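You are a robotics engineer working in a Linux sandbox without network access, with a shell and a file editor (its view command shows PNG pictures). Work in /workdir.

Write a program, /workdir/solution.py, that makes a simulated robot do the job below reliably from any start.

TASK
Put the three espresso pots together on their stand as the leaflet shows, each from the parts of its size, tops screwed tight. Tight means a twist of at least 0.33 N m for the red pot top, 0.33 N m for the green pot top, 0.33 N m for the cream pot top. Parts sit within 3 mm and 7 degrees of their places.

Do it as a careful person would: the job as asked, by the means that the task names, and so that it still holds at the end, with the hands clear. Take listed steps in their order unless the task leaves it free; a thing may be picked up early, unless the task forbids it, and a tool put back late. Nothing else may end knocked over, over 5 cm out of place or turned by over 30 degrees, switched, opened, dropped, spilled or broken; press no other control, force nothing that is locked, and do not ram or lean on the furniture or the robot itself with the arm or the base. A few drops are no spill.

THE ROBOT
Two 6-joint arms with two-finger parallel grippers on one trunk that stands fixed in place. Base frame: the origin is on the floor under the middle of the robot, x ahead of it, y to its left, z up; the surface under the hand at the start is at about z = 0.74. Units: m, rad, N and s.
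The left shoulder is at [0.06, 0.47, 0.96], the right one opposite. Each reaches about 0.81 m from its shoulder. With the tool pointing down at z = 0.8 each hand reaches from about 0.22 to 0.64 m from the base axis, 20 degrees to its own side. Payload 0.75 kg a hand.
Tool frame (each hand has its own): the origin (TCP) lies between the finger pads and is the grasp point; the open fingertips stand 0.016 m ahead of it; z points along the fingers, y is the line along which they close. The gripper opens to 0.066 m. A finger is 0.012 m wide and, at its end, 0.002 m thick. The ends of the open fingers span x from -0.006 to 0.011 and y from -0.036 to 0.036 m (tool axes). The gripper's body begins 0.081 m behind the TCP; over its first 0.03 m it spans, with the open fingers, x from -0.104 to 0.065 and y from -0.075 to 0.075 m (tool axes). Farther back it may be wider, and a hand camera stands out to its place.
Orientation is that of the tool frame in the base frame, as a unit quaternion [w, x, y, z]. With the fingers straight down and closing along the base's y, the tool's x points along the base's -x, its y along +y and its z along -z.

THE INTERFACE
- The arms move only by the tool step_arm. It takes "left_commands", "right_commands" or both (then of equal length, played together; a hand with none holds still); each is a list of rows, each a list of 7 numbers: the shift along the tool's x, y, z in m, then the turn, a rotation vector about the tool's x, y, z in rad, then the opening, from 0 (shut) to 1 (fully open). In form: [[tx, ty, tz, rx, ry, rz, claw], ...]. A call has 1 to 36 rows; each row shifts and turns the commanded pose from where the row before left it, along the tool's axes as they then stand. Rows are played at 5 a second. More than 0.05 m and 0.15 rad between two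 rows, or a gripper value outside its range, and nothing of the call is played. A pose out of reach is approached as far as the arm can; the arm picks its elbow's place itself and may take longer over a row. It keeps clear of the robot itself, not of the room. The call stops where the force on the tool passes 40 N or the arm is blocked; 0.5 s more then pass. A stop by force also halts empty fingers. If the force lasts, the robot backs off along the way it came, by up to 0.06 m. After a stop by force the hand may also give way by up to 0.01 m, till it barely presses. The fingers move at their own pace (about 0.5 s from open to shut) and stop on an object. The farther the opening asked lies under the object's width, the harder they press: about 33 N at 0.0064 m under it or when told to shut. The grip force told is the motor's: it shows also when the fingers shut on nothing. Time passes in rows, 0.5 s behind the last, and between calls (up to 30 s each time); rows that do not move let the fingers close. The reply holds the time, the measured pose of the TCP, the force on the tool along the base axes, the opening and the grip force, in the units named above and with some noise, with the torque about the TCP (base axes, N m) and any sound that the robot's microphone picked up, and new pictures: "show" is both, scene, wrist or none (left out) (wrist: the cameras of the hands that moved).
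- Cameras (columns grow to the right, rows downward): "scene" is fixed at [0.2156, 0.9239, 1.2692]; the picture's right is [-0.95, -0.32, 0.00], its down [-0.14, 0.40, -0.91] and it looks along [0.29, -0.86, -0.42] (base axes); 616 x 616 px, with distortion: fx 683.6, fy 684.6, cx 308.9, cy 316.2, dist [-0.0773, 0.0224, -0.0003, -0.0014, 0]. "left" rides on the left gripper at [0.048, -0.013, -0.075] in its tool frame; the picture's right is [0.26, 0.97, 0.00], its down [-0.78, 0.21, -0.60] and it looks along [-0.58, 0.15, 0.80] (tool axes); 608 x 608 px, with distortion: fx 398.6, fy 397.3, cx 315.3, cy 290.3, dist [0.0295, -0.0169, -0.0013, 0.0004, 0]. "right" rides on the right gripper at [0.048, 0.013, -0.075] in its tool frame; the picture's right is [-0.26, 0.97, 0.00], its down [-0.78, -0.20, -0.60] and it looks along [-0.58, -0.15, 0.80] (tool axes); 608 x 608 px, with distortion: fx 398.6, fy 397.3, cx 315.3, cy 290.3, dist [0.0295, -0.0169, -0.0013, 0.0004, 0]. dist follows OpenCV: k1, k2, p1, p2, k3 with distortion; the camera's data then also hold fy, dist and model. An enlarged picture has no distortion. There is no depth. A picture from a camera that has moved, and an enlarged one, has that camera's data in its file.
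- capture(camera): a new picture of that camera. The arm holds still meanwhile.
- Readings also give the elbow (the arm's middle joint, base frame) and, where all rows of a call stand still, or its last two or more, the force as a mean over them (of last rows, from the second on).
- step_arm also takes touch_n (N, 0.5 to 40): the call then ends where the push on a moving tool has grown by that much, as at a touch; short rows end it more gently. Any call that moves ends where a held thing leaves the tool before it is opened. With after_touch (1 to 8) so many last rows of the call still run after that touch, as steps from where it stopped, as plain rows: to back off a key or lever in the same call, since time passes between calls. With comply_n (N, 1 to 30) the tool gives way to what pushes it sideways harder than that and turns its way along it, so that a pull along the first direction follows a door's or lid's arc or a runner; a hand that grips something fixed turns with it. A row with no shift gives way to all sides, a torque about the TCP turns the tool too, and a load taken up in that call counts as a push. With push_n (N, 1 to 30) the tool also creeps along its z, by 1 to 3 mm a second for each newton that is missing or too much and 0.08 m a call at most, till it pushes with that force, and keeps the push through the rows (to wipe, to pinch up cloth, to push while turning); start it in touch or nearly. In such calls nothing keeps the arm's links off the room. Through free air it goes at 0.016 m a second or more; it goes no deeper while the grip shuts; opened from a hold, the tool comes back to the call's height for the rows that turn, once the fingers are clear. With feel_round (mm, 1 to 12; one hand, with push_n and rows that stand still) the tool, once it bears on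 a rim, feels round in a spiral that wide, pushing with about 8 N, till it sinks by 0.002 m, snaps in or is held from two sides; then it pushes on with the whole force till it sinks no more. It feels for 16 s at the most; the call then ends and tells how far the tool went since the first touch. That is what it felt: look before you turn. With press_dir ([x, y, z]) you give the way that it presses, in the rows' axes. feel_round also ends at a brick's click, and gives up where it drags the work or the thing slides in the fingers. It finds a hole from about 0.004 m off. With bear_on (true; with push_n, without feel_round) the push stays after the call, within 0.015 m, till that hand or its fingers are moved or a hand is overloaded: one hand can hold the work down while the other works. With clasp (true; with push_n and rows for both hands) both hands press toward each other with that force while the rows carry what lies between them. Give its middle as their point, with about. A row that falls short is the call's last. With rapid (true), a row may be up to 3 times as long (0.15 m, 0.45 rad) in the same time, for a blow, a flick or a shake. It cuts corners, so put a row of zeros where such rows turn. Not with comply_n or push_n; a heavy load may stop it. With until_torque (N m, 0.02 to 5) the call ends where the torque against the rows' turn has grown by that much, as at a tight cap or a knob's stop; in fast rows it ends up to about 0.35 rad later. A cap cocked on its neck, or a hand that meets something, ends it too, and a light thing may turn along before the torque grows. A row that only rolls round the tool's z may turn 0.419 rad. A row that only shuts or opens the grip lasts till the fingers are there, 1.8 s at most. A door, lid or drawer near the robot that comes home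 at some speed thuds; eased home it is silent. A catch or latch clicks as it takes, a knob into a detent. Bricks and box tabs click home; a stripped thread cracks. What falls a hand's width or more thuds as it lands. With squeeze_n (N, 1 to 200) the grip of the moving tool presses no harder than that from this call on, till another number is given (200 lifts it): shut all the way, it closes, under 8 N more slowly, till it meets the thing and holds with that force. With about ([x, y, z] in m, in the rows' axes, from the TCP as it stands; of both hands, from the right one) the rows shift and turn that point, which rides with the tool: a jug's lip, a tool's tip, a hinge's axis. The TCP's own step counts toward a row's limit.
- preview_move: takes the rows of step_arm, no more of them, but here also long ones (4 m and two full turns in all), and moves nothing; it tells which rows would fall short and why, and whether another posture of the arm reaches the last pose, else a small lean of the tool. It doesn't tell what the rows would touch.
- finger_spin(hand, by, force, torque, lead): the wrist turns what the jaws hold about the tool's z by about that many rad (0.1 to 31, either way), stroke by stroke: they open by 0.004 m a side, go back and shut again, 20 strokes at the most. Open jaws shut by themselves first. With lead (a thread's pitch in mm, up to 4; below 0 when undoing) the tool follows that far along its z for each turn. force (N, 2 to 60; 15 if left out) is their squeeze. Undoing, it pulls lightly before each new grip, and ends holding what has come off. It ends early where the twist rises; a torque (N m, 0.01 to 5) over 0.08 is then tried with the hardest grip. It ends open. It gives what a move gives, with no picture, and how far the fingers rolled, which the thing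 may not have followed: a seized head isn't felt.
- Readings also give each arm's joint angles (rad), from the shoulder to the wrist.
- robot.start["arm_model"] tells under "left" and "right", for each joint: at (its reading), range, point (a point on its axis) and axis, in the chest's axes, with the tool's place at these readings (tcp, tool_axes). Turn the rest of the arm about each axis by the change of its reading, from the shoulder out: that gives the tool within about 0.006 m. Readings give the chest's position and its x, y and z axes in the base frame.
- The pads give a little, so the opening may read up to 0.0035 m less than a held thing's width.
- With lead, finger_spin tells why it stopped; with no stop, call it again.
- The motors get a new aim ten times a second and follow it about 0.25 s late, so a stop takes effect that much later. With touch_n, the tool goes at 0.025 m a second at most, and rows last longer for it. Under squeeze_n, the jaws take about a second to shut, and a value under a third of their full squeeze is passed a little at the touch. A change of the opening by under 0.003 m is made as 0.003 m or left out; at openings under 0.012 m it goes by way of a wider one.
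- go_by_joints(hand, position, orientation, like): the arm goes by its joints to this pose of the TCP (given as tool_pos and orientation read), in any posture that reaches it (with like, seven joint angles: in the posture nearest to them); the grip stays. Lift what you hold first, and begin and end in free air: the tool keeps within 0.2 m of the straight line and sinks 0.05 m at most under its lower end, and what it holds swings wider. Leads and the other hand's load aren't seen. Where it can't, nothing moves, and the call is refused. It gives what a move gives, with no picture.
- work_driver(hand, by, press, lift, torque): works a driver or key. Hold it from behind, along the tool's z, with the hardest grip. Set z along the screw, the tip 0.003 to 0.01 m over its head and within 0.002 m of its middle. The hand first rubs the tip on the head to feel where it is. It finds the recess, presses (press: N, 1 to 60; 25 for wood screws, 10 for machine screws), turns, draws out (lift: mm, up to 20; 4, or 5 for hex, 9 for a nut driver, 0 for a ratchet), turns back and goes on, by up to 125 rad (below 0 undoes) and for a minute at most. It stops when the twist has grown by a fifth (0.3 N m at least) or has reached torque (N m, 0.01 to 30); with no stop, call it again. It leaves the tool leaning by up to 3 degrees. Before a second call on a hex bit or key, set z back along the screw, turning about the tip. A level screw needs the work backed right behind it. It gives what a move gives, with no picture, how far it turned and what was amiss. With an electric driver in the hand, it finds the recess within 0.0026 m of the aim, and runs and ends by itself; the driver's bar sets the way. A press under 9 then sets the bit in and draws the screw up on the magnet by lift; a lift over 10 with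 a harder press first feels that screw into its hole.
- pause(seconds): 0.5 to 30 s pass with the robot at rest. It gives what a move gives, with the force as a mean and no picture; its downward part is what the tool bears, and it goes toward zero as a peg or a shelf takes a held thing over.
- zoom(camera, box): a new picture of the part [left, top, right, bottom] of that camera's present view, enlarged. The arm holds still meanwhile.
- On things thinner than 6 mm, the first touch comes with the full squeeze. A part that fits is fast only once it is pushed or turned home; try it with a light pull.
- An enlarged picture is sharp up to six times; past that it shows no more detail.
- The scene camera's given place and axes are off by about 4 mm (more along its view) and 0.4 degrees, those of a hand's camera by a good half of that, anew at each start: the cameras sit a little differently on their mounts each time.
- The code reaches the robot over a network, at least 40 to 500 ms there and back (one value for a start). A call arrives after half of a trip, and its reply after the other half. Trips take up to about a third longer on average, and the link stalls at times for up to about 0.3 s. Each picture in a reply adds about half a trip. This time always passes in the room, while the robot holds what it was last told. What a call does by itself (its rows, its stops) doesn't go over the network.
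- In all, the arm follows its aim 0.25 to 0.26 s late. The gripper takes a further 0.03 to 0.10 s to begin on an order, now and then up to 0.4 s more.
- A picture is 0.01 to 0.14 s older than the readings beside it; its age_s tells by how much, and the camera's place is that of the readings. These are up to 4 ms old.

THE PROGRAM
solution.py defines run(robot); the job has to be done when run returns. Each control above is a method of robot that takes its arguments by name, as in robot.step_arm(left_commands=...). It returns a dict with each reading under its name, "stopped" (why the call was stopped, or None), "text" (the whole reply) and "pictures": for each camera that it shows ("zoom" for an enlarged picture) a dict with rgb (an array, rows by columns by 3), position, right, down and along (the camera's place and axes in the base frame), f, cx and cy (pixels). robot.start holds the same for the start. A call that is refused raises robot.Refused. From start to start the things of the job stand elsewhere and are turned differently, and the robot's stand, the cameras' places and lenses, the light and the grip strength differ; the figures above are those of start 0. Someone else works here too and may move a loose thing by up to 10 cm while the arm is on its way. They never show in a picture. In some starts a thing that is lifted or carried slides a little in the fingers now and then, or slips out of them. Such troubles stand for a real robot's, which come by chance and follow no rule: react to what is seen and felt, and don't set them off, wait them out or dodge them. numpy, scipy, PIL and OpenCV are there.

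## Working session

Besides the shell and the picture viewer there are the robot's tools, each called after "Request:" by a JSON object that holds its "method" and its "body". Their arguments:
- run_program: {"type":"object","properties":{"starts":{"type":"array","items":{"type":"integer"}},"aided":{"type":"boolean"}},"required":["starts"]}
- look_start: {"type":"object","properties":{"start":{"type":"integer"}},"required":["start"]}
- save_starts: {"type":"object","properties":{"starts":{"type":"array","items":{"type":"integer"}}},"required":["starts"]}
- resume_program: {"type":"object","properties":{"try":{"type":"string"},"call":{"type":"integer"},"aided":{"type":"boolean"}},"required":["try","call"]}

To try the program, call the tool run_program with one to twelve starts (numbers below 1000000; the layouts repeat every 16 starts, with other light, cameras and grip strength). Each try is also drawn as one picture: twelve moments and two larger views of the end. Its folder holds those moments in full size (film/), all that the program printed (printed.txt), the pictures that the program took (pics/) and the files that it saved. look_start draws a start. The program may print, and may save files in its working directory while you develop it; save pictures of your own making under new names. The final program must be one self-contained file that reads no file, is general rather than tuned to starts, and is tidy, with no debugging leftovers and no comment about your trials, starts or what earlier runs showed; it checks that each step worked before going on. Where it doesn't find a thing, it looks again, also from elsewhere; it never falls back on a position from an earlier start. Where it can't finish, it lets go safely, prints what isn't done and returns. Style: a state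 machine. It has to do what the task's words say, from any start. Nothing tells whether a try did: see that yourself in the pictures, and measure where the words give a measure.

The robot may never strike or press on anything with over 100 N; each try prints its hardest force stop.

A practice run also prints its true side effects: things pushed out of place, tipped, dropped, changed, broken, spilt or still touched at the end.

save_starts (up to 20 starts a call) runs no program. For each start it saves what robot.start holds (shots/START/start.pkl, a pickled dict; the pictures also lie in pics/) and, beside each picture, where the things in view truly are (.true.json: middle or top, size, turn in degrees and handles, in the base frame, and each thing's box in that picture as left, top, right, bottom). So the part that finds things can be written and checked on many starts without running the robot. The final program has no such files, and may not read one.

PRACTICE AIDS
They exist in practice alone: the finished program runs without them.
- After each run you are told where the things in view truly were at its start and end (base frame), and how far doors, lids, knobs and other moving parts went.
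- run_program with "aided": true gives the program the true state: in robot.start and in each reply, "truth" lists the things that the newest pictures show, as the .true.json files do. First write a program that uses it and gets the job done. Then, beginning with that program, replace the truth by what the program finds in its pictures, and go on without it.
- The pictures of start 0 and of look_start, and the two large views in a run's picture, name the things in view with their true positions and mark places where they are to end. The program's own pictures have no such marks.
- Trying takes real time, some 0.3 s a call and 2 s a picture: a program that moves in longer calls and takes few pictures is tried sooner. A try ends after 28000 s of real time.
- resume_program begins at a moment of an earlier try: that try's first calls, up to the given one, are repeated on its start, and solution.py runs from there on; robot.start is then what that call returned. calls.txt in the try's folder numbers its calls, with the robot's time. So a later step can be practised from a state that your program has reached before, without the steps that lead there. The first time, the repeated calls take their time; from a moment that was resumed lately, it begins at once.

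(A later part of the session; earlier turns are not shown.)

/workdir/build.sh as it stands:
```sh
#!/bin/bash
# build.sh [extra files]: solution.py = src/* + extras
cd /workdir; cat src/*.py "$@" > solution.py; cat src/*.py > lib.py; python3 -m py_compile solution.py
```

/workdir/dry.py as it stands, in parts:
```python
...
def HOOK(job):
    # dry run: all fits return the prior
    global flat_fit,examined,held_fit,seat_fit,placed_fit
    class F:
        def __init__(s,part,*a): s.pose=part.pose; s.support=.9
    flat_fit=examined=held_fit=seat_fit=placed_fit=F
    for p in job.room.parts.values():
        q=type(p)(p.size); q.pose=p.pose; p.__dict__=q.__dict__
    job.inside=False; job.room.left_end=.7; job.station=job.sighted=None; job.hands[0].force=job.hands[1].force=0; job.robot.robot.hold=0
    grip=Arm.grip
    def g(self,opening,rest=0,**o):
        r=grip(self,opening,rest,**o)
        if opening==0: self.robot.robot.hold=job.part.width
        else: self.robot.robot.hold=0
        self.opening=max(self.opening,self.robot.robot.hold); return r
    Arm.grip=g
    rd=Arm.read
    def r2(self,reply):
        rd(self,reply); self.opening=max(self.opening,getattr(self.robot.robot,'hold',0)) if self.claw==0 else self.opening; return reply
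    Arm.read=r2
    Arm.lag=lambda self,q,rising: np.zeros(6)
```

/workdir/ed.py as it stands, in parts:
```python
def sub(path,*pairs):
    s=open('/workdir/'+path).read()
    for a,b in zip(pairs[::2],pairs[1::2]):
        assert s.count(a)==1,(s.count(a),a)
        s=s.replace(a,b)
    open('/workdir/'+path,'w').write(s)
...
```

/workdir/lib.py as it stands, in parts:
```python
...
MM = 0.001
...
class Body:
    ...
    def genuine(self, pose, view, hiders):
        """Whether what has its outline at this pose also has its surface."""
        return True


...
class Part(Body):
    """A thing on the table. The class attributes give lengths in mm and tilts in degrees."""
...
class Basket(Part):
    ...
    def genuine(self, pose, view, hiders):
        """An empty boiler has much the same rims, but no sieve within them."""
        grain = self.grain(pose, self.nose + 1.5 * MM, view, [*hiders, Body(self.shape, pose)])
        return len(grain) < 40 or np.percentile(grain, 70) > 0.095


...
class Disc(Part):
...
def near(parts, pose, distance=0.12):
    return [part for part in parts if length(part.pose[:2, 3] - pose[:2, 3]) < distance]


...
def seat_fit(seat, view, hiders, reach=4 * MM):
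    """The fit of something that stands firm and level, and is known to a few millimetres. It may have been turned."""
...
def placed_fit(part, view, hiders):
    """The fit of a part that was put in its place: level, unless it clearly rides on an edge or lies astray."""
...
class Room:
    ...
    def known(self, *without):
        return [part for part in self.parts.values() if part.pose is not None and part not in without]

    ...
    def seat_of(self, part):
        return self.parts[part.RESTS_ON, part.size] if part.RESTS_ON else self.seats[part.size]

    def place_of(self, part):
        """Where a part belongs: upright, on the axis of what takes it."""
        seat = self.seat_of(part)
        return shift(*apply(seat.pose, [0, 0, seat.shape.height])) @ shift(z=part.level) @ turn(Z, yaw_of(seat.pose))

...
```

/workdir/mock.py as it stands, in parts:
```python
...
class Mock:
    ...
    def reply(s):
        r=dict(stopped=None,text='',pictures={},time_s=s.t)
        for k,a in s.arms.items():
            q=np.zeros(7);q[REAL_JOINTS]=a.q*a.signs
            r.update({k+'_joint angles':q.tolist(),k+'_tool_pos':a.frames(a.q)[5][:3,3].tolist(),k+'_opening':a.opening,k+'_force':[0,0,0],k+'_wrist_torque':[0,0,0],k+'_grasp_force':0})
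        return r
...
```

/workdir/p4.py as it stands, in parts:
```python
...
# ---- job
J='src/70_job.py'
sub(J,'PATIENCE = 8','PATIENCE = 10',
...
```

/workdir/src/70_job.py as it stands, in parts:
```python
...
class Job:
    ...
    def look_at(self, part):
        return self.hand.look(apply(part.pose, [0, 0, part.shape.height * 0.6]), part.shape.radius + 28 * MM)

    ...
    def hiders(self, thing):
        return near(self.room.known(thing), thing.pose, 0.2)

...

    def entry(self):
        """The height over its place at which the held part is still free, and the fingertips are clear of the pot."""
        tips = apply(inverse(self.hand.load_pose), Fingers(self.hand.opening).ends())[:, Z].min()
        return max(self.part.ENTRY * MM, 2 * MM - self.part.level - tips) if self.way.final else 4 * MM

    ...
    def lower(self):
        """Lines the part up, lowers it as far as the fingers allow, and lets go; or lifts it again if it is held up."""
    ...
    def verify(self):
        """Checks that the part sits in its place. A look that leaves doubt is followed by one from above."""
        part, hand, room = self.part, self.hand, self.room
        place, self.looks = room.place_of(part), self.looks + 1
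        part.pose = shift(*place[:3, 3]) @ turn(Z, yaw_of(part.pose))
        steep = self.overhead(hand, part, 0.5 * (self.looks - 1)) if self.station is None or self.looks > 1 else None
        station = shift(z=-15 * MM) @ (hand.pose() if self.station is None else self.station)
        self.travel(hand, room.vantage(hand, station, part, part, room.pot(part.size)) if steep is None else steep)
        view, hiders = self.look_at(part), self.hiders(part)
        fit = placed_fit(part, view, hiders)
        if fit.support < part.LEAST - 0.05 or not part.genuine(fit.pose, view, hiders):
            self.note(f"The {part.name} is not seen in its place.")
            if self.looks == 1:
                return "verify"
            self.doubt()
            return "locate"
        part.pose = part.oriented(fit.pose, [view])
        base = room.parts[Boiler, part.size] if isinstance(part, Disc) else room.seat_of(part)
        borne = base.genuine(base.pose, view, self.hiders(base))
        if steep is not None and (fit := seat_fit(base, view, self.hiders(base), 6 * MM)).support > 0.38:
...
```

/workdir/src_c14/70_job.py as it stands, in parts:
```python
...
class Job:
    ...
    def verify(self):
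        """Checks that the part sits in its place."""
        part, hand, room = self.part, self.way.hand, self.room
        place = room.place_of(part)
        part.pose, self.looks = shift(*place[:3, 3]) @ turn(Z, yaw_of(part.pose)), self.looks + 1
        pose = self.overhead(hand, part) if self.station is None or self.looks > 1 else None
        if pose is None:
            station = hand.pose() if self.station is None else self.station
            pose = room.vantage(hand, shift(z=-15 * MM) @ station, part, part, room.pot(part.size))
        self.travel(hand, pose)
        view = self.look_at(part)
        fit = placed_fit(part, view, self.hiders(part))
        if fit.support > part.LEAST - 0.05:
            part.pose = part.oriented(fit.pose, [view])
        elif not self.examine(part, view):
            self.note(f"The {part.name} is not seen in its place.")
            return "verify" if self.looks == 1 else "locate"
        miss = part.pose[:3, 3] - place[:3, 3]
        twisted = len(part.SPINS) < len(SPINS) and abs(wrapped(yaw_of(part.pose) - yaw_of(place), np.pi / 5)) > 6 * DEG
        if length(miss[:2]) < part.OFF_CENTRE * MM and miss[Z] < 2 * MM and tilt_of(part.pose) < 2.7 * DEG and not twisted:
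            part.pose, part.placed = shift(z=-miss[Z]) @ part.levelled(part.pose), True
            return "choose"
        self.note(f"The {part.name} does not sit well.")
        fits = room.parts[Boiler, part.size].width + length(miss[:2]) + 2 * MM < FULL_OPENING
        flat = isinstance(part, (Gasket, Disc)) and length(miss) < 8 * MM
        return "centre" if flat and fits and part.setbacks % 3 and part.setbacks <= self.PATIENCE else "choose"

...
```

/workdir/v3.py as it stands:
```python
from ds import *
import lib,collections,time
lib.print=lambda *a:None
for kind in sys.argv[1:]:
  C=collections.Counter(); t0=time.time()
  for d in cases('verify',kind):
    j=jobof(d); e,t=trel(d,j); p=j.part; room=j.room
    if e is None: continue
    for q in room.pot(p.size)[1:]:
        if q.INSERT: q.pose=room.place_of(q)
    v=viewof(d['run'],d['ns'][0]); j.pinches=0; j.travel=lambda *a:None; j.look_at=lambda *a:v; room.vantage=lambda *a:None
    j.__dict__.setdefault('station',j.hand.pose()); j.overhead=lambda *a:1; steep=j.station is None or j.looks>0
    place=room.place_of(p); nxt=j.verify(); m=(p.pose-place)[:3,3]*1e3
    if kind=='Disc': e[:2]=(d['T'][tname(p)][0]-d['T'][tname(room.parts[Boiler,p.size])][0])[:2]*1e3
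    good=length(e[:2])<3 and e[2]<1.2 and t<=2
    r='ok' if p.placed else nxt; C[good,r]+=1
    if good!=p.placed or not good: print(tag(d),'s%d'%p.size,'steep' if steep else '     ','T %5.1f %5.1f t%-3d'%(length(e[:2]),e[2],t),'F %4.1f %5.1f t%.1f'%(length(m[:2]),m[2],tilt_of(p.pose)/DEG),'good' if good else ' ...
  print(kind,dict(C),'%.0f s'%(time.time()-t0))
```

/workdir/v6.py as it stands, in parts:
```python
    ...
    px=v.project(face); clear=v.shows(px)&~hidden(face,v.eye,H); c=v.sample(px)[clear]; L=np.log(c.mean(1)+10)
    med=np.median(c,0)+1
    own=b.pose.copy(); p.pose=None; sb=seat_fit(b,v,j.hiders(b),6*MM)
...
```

View /workdir/v/a.png

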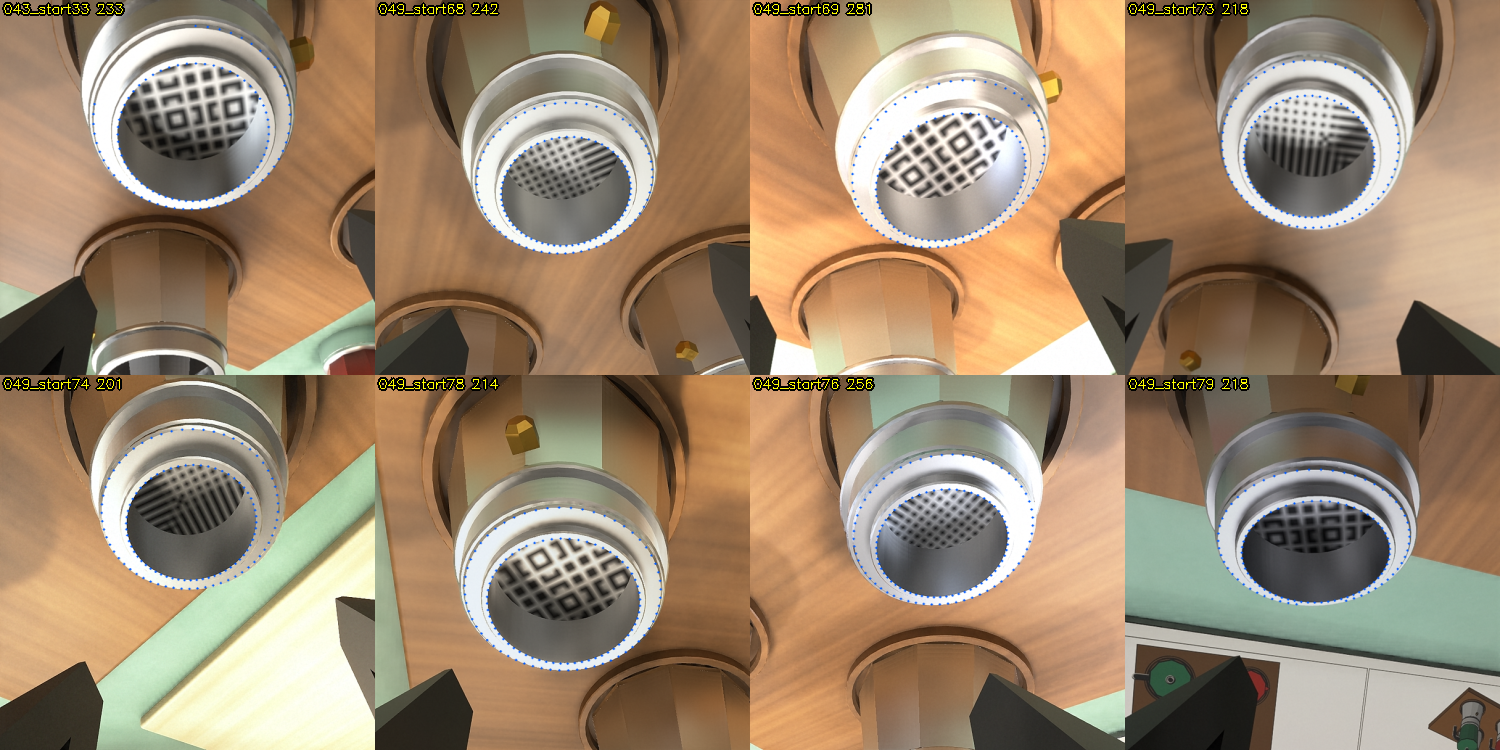

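```bash
cd /workdir; sed -i 's/    med=np.median(c,0)+1/    if not len(c): continue\n    med=np.median(c,0)+1/' v6.py; python3 v6.py
```

```text
Gasket 85
[[  0.49  -1.04   0.24 166.94   0.    -0.03  -0.14  25.2 ]
 [  0.52  -0.78   0.24 184.17   0.01  -0.03  -0.12  26.22]
 [  0.6   -0.4    0.31 209.52   0.01  -0.    -0.08  32.83]
 [  0.68   0.45   0.5  237.63   0.07   0.01  -0.03  48.5 ]
 [  0.78   2.28   0.63 254.24   0.45   0.05  -0.    61.17]
 [  0.79   5.8    0.66 254.72   0.57   0.08   0.    66.68]
 [  0.8    6.33   0.68 254.74   0.63   0.09   0.02  68.34]]
  sup 0.52 z  0.7 basket 0.64 bright 254 spread 0.50 hue 0.00 -0.02 el 33 9_69/450
  sup 0.63 z  1.4 basket 0.68 bright 253 spread 0.56 hue 0.00 -0.01 el 26 9_70/395
  sup 0.62 z  0.2 basket 0.65 bright 255 spread 0.10 hue 0.00 -0.00 el 37 9_71/394
  sup 0.55 z  0.5 basket 0.57 bright 212 spread 0.07 hue 0.00 -0.02 el 38 8_51/316
  sup 0.63 z  1.7 basket 0.65 bright 238 spread 0.06 hue 0.00 -0.05 el 50 9_68/362
  sup 0.66 z  0.1 basket 0.67 bright 236 spread 0.04 hue 0.01 -0.02 el 28 9_73/461
  sup 0.65 z -0.1 basket 0.65 bright 202 spread 0.34 hue 0.03 -0.02 el 30 9_75/427
  sup 0.63 z  1.6 basket 0.63 bright 236 spread 0.06 hue 0.00 -0.02 el 37 9_73/452
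  sup 0.61 z -0.6 basket 0.61 bright 167 spread 0.51 hue 0.09 -0.14 el 42 3_38/446
  sup 0.50 z  6.3 basket 0.46 bright 241 spread 0.13 hue 0.02 -0.10 el 50 8_51/462
  sup 0.62 z  2.3 basket 0.57 bright 216 spread 0.57 hue 0.06 -0.08 el 40 9_70/326
  sup 0.58 z  0.9 basket 0.53 bright 236 spread 0.47 hue -0.01 -0.03 el 49 3_33/353
  sup 0.64 z  2.3 basket 0.59 bright 227 spread 0.07 hue 0.01 -0.04 el 37 8_57/439
  sup 0.65 z  1.7 basket 0.59 bright 228 spread 0.11 hue 0.05 -0.08 el 33 9_71/442
Basket 31
[[  0.41  -5.16   0.41 132.94   0.    -0.08  -0.11   8.58]
 [  0.41  -4.66   0.51 150.37   0.04  -0.06  -0.11   8.68]
 [  0.43  -3.95   0.62 170.36   0.1   -0.03  -0.09  32.09]
 [  0.55  -3.22   0.72 222.67   0.34   0.01  -0.03  50.08]
 [  0.62  -1.7    0.79 246.6    0.59   0.06   0.02  61.77]
 [  0.67  -0.71   0.82 254.12   0.75   0.07   0.03  65.97]
 [  0.69  -0.44   0.83 254.37   0.82   0.07   0.04  66.51]]
  sup 0.55 z -3.9 basket 0.67 bright 199 spread 0.10 hue 0.03 -0.06 el 56 3_33/233
  sup 0.62 z -4.0 basket 0.41 bright 162 spread 0.68 hue 0.05 -0.05 el 64 3_35/335
  sup 0.48 z -3.4 basket 0.72 bright 170 spread 0.40 hue 0.05 -0.05 el 49 3_35/364
  sup 0.57 z -2.5 basket 0.78 bright 229 spread 0.21 hue 0.01 -0.03 el 67 3_38/279
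  sup 0.53 z -3.9 basket 0.62 bright 133 spread 0.32 hue 0.07 -0.09 el 49 3_38/369
  sup 0.60 z -2.3 basket 0.78 bright 222 spread 0.15 hue 0.01 -0.00 el 61 3_41/290
  sup 0.50 z -2.4 basket 0.69 bright 213 spread 0.34 hue 0.06 -0.08 el 55 3_42/264
  sup 0.47 z -3.4 basket 0.64 bright 192 spread 0.41 hue 0.06 -0.08 el 62 3_42/294
  sup 0.52 z -2.9 basket 0.75 bright 226 spread 0.38 hue 0.03 -0.06 el 43 8_51/216
  sup 0.57 z -3.2 basket 0.80 bright 247 spread 0.13 hue -0.00 -0.01 el 31 8_57/319
  sup 0.46 z -2.7 basket 0.75 bright 226 spread 0.47 hue 0.00 -0.04 el 52 9_68/242
  sup 0.50 z -2.6 basket 0.77 bright 212 spread 0.35 hue 0.01 -0.03 el 55 9_68/269
  sup 0.61 z -3.5 basket 0.78 bright 223 spread 0.17 hue 0.02 -0.05 el 48 9_68/294
  sup 0.51 z -3.7 basket 0.65 bright 249 spread 0.38 hue 0.06 -0.03 el 50 9_69/281
  sup 0.57 z -2.7 basket 0.69 bright 226 spread 0.31 hue 0.03 -0.03 el 66 9_70/220
  sup 0.41 z -3.2 basket 0.83 bright 224 spread 0.71 hue 0.02 -0.03 el 35 9_70/269
  sup 0.60 z -5.2 basket 0.79 bright 168 spread 0.82 hue 0.01 -0.01 el 32 9_71/280
  sup 0.41 z -0.4 basket 0.57 bright 223 spread 0.53 hue -0.08 -0.11 el 9 9_72/218
  sup 0.49 z -0.9 basket 0.57 bright 223 spread 0.32 hue -0.04 -0.09 el 9 9_72/244
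  sup 0.50 z -3.0 basket 0.69 bright 254 spread 0.54 hue 0.00 -0.00 el 40 9_72/272
  sup 0.43 z -1.7 basket 0.71 bright 181 spread 0.53 hue 0.06 -0.10 el 54 9_74/201
  sup 0.58 z -1.7 basket 0.76 bright 200 spread 0.44 hue 0.04 -0.11 el 60 9_74/222
  sup 0.60 z -3.6 basket 0.78 bright 238 spread 0.10 hue -0.03 0.02 el 46 9_74/249
  sup 0.48 z -2.2 basket 0.72 bright 236 spread 0.29 hue -0.01 0.04 el 51 9_76/256
  sup 0.57 z -3.5 basket 0.66 bright 227 spread 0.25 hue -0.00 0.01 el 59 9_76/282
  sup 0.41 z -2.7 basket 0.72 bright 254 spread 0.18 hue -0.00 -0.00 el 41 9_76/310
  sup 0.69 z -3.7 basket 0.67 bright 237 spread 0.12 hue -0.02 0.01 el 57 9_77/225
  sup 0.57 z -4.3 basket 0.76 bright 237 spread 0.00 hue -0.03 0.02 el 50 9_78/195
  sup 0.59 z -2.1 basket 0.74 bright 212 spread 0.59 hue 0.02 -0.07 el 53 9_78/214
  sup 0.63 z -3.4 basket 0.77 bright 196 spread 0.34 hue 0.00 0.01 el 48 9_79/198
  sup 0.66 z -3.6 basket 0.81 bright 218 spread 0.06 hue -0.02 0.02 el 41 9_79/218
```

```bash
cd /workdir; python3 - <<'E'
from ed import *
J='src/70_job.py'
sub(J,'''        view, hiders = self.look_at(part), self.hiders(part)
        fit = placed_fit(part, view, hiders)
        if fit.support < part.LEAST - 0.05 or not part.genuine(fit.pose, view, hiders):
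''','''        view = self.look_at(part)
        fit = placed_fit(part, view, self.hiders(part))
        if not self.confirms(fit, view):
''',
'''    def entry(self):''','''    def confirms(self, fit, view):
        """Whether a fit at the part's place is the part. A basket's bare flange looks like a gasket, but lies lower."""
        part, seat = self.part, self.room.seat_of(self.part)
        if isinstance(part, Gasket):
            bare = seat_fit(seat, view, near(self.room.known(seat, part), seat.pose, 0.2), 6 * MM)
            rise = (fit.pose - self.room.place_of(part))[Z, 3] / MM
            if rise < -3 or fit.support + 0.05 * min(rise, 1) < bare.support - 0.11:
                return False
        return fit.support > part.LEAST - 0.05 and part.genuine(fit.pose, view, self.hiders(part))

    def entry(self):''')
sub('dry.py',"job.inside=False;","job.inside=False; job.pinches=job.mishaps=0; Part.genuine=Disc.genuine=Basket.genuine=lambda *a:True; F.count=99;")
E
./build.sh dev.py dry.py; (timeout 570 python3 v5.py absent > /tmp/a.txt 2>&1 &  (python3 v3.py Gasket Boiler | grep -v "bad  centre"; rm -f /tmp/mock/dev.txt; python3 mock.py 041_start0 77) > /tmp/b.txt 2>&1; wait); cat /tmp/a.txt /tmp/b.txt; grep -c . /tmp/mock/dev.txt; grep -n ">>\|!!\|Error" /tmp/mock/dev.txt | head; tail -5 /tmp/mock/dev.txt
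```

```text
Boiler Gasket {'verify': 63, 'ok': 7, 'centre': 9} ['3_0/166ok23', '3_34/128centre29', '3_35/107centre36', '3_36/100centre21', '3_38/216centre25', '3_40/128centre29', '3_40/161ok24', '3_41/170centre28', '3_42/173ok25', '8_57/206ok28', '8_57/229centre25', '9_70/175ok25', '9_72/166centre25', '9_73/134ok29', '9_74/145ok28', '9_75/105centre25']
Basket Gasket {'verify': 61} []
Boiler Basket {'verify': 59, 'centre': 17, 'ok': 3} ['3_0/136centre41', '3_0/166centre40', '3_34/128centre43', '3_35/107centre48', '3_38/192centre42', '3_40/128centre41', '3_40/161centre40', '3_41/170centre41', '3_42/173centre41', '8_51/111centre45', '9_68/107centre33', '9_70/149centre42', '9_70/175ok39', '9_72/132centre38', '9_73/134centre43', '9_74/145centre45', '9_74/181centre44', '9_76/162ok37', '9_78/112ok49', '9_78/173centre40']
Gasket Disc {'verify': 57} []
Basket Disc {'verify': 60, 'ok': 1} ['9_72/218ok9']
3_34/384 s2 steep T   1.4   1.2 t3   F  0.0   0.0 t0.0 bad  ok
3_37/370 s2 steep T   1.0   1.2 t2   F  0.0   0.0 t0.0 bad  ok
3_38/475 s2 steep T   2.2   1.2 t3   F  0.0   0.0 t0.0 bad  ok
8_51/316 s0       T   1.0   0.2 t0   F  3.7   0.5 t0.0 good centre
8_51/474 s2       T   4.5   6.2 t8   F  5.8   5.7 t9.6 bad  verify
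9_68/362 s2       T   1.0   1.2 t2   F  0.0   0.0 t0.0 bad  ok
9_69/390 s1       T   1.4   1.2 t3   F  0.0   0.0 t0.0 bad  ok
9_69/400 s1       T   1.0   1.2 t3   F  0.0   0.0 t0.0 bad  ok
9_69/476 s2 steep T  26.4 -52.8 t145 F  0.0   0.0 t0.0 bad  verify
9_70/387 s1       T   7.1   1.2 t9   F  6.0   1.9 t7.5 bad  verify
9_70/395 s1       T   6.3   1.2 t10  F  7.9   1.4 t10.0 bad  verify
9_70/447 s2       T   0.0   1.2 t3   F  0.0   0.0 t0.0 bad  ok
9_72/303 s0       T   1.0   0.2 t0   F  1.6   2.2 t0.4 good centre
9_72/336 s1       T   0.0   0.2 t0   F  3.1   0.4 t0.0 good centre
9_73/400 s1       T   1.4   0.2 t0   F  0.0   0.0 t0.0 good verify
9_77/271 s0       T   8.1   1.2 t14  F  0.0   0.0 t0.0 bad  verify
9_77/298 s0 steep T  17.7  -6.8 t56  F  1.8   0.4 t1.7 bad  verify
9_77/313 s0       T  12.1  -0.8 t29  F  3.3  -2.8 t9.6 bad  verify
9_77/327 s0       T  12.0  -0.8 t30  F  0.0   0.0 t0.0 bad  verify
Gasket {(True, 'ok'): 51, (np.False_, 'centre'): 21, (np.False_, 'ok'): 7, (True, 'centre'): 3, (np.False_, 'verify'): 8, (True, 'verify'): 1} 35 s
3_34/105 s0 steep T   0.9   0.0 t0   F  5.3   1.3 t2.3 good choose
3_35/137 s1 steep T   1.0   2.0 t3   F  2.7   1.9 t3.2 bad  choose
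3_35/203 s2 steep T   1.0   2.0 t3   F  2.2   3.0 t2.9 bad  choose
3_36/183 s2 steep T   1.3   2.0 t3   F  1.9   3.4 t3.3 bad  choose
3_36/212 s2 steep T   0.8   2.0 t4   F  2.0   4.0 t4.5 bad  choose
3_38/131 s0 steep T   3.0   3.0 t6   F  3.7   3.7 t5.3 bad  choose
3_38/163 s0 steep T   1.9   2.0 t5   F  2.8   3.2 t5.2 bad  choose
3_38/192 s0 steep T   0.9   0.0 t0   F  0.0   0.0 t0.0 good locate
3_39/135 s0 steep T   0.5   1.0 t3   F  1.6   2.8 t2.9 bad  choose
3_39/193 s1 steep T   0.7   2.0 t3   F  3.2   3.4 t3.7 bad  choose
3_40/196 s2 steep T   1.5   2.0 t2   F  2.0   2.9 t3.4 bad  choose
3_41/201 s2 steep T   0.2   2.0 t3   F  2.6   2.5 t2.2 bad  choose
3_42/104 s0 steep T   1.4   0.0 t0   F  4.9   6.5 t0.5 good choose
3_42/200 s2 steep T   1.0   2.0 t3   F  0.0   0.0 t0.0 bad  locate
8_57/154 s1       T   0.4   2.0 t3   F  0.1   3.4 t3.1 bad  choose
8_57/181 s1       T   0.4   2.0 t4   F  1.4   3.5 t4.2 bad  choose
9_71/167 s1       T   5.5   4.0 t6   F  5.2   2.7 t6.0 bad  choose
Boiler {(True, 'ok'): 75, (True, 'choose'): 2, (np.False_, 'choose'): 13, (True, 'locate'): 1, (np.False_, 'locate'): 1} 136 s
186
      settled 884 885 True [-0.1, 0.1, -3.3]
      sink 885 888 [-0.2, -0.0, -0.9] q [ 0.77  0.67  1.19 -0.12  0.66  0.26]
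890   verify
      offset [0.0, 0.0, 0.0] choose True True TRUE [-70.0, -741.0, -73.0] tilt 0 yaw -91.0 (-815)
892   finish
```

```bash
cd /workdir; cat > cap.py <<'E'
def STOP_AT(job): return job.hand.reply.get('time_s',0)>2200 and job.state=='choose' or job.hand.reply.get('time_s',0)>2400
E
./build.sh dev.py cap.py; rm -rf src_c15; cp -r src src_c15; df -h /workdir | tail -1
```

```text
/dev/vda        252G   10G   72G  13% /
```

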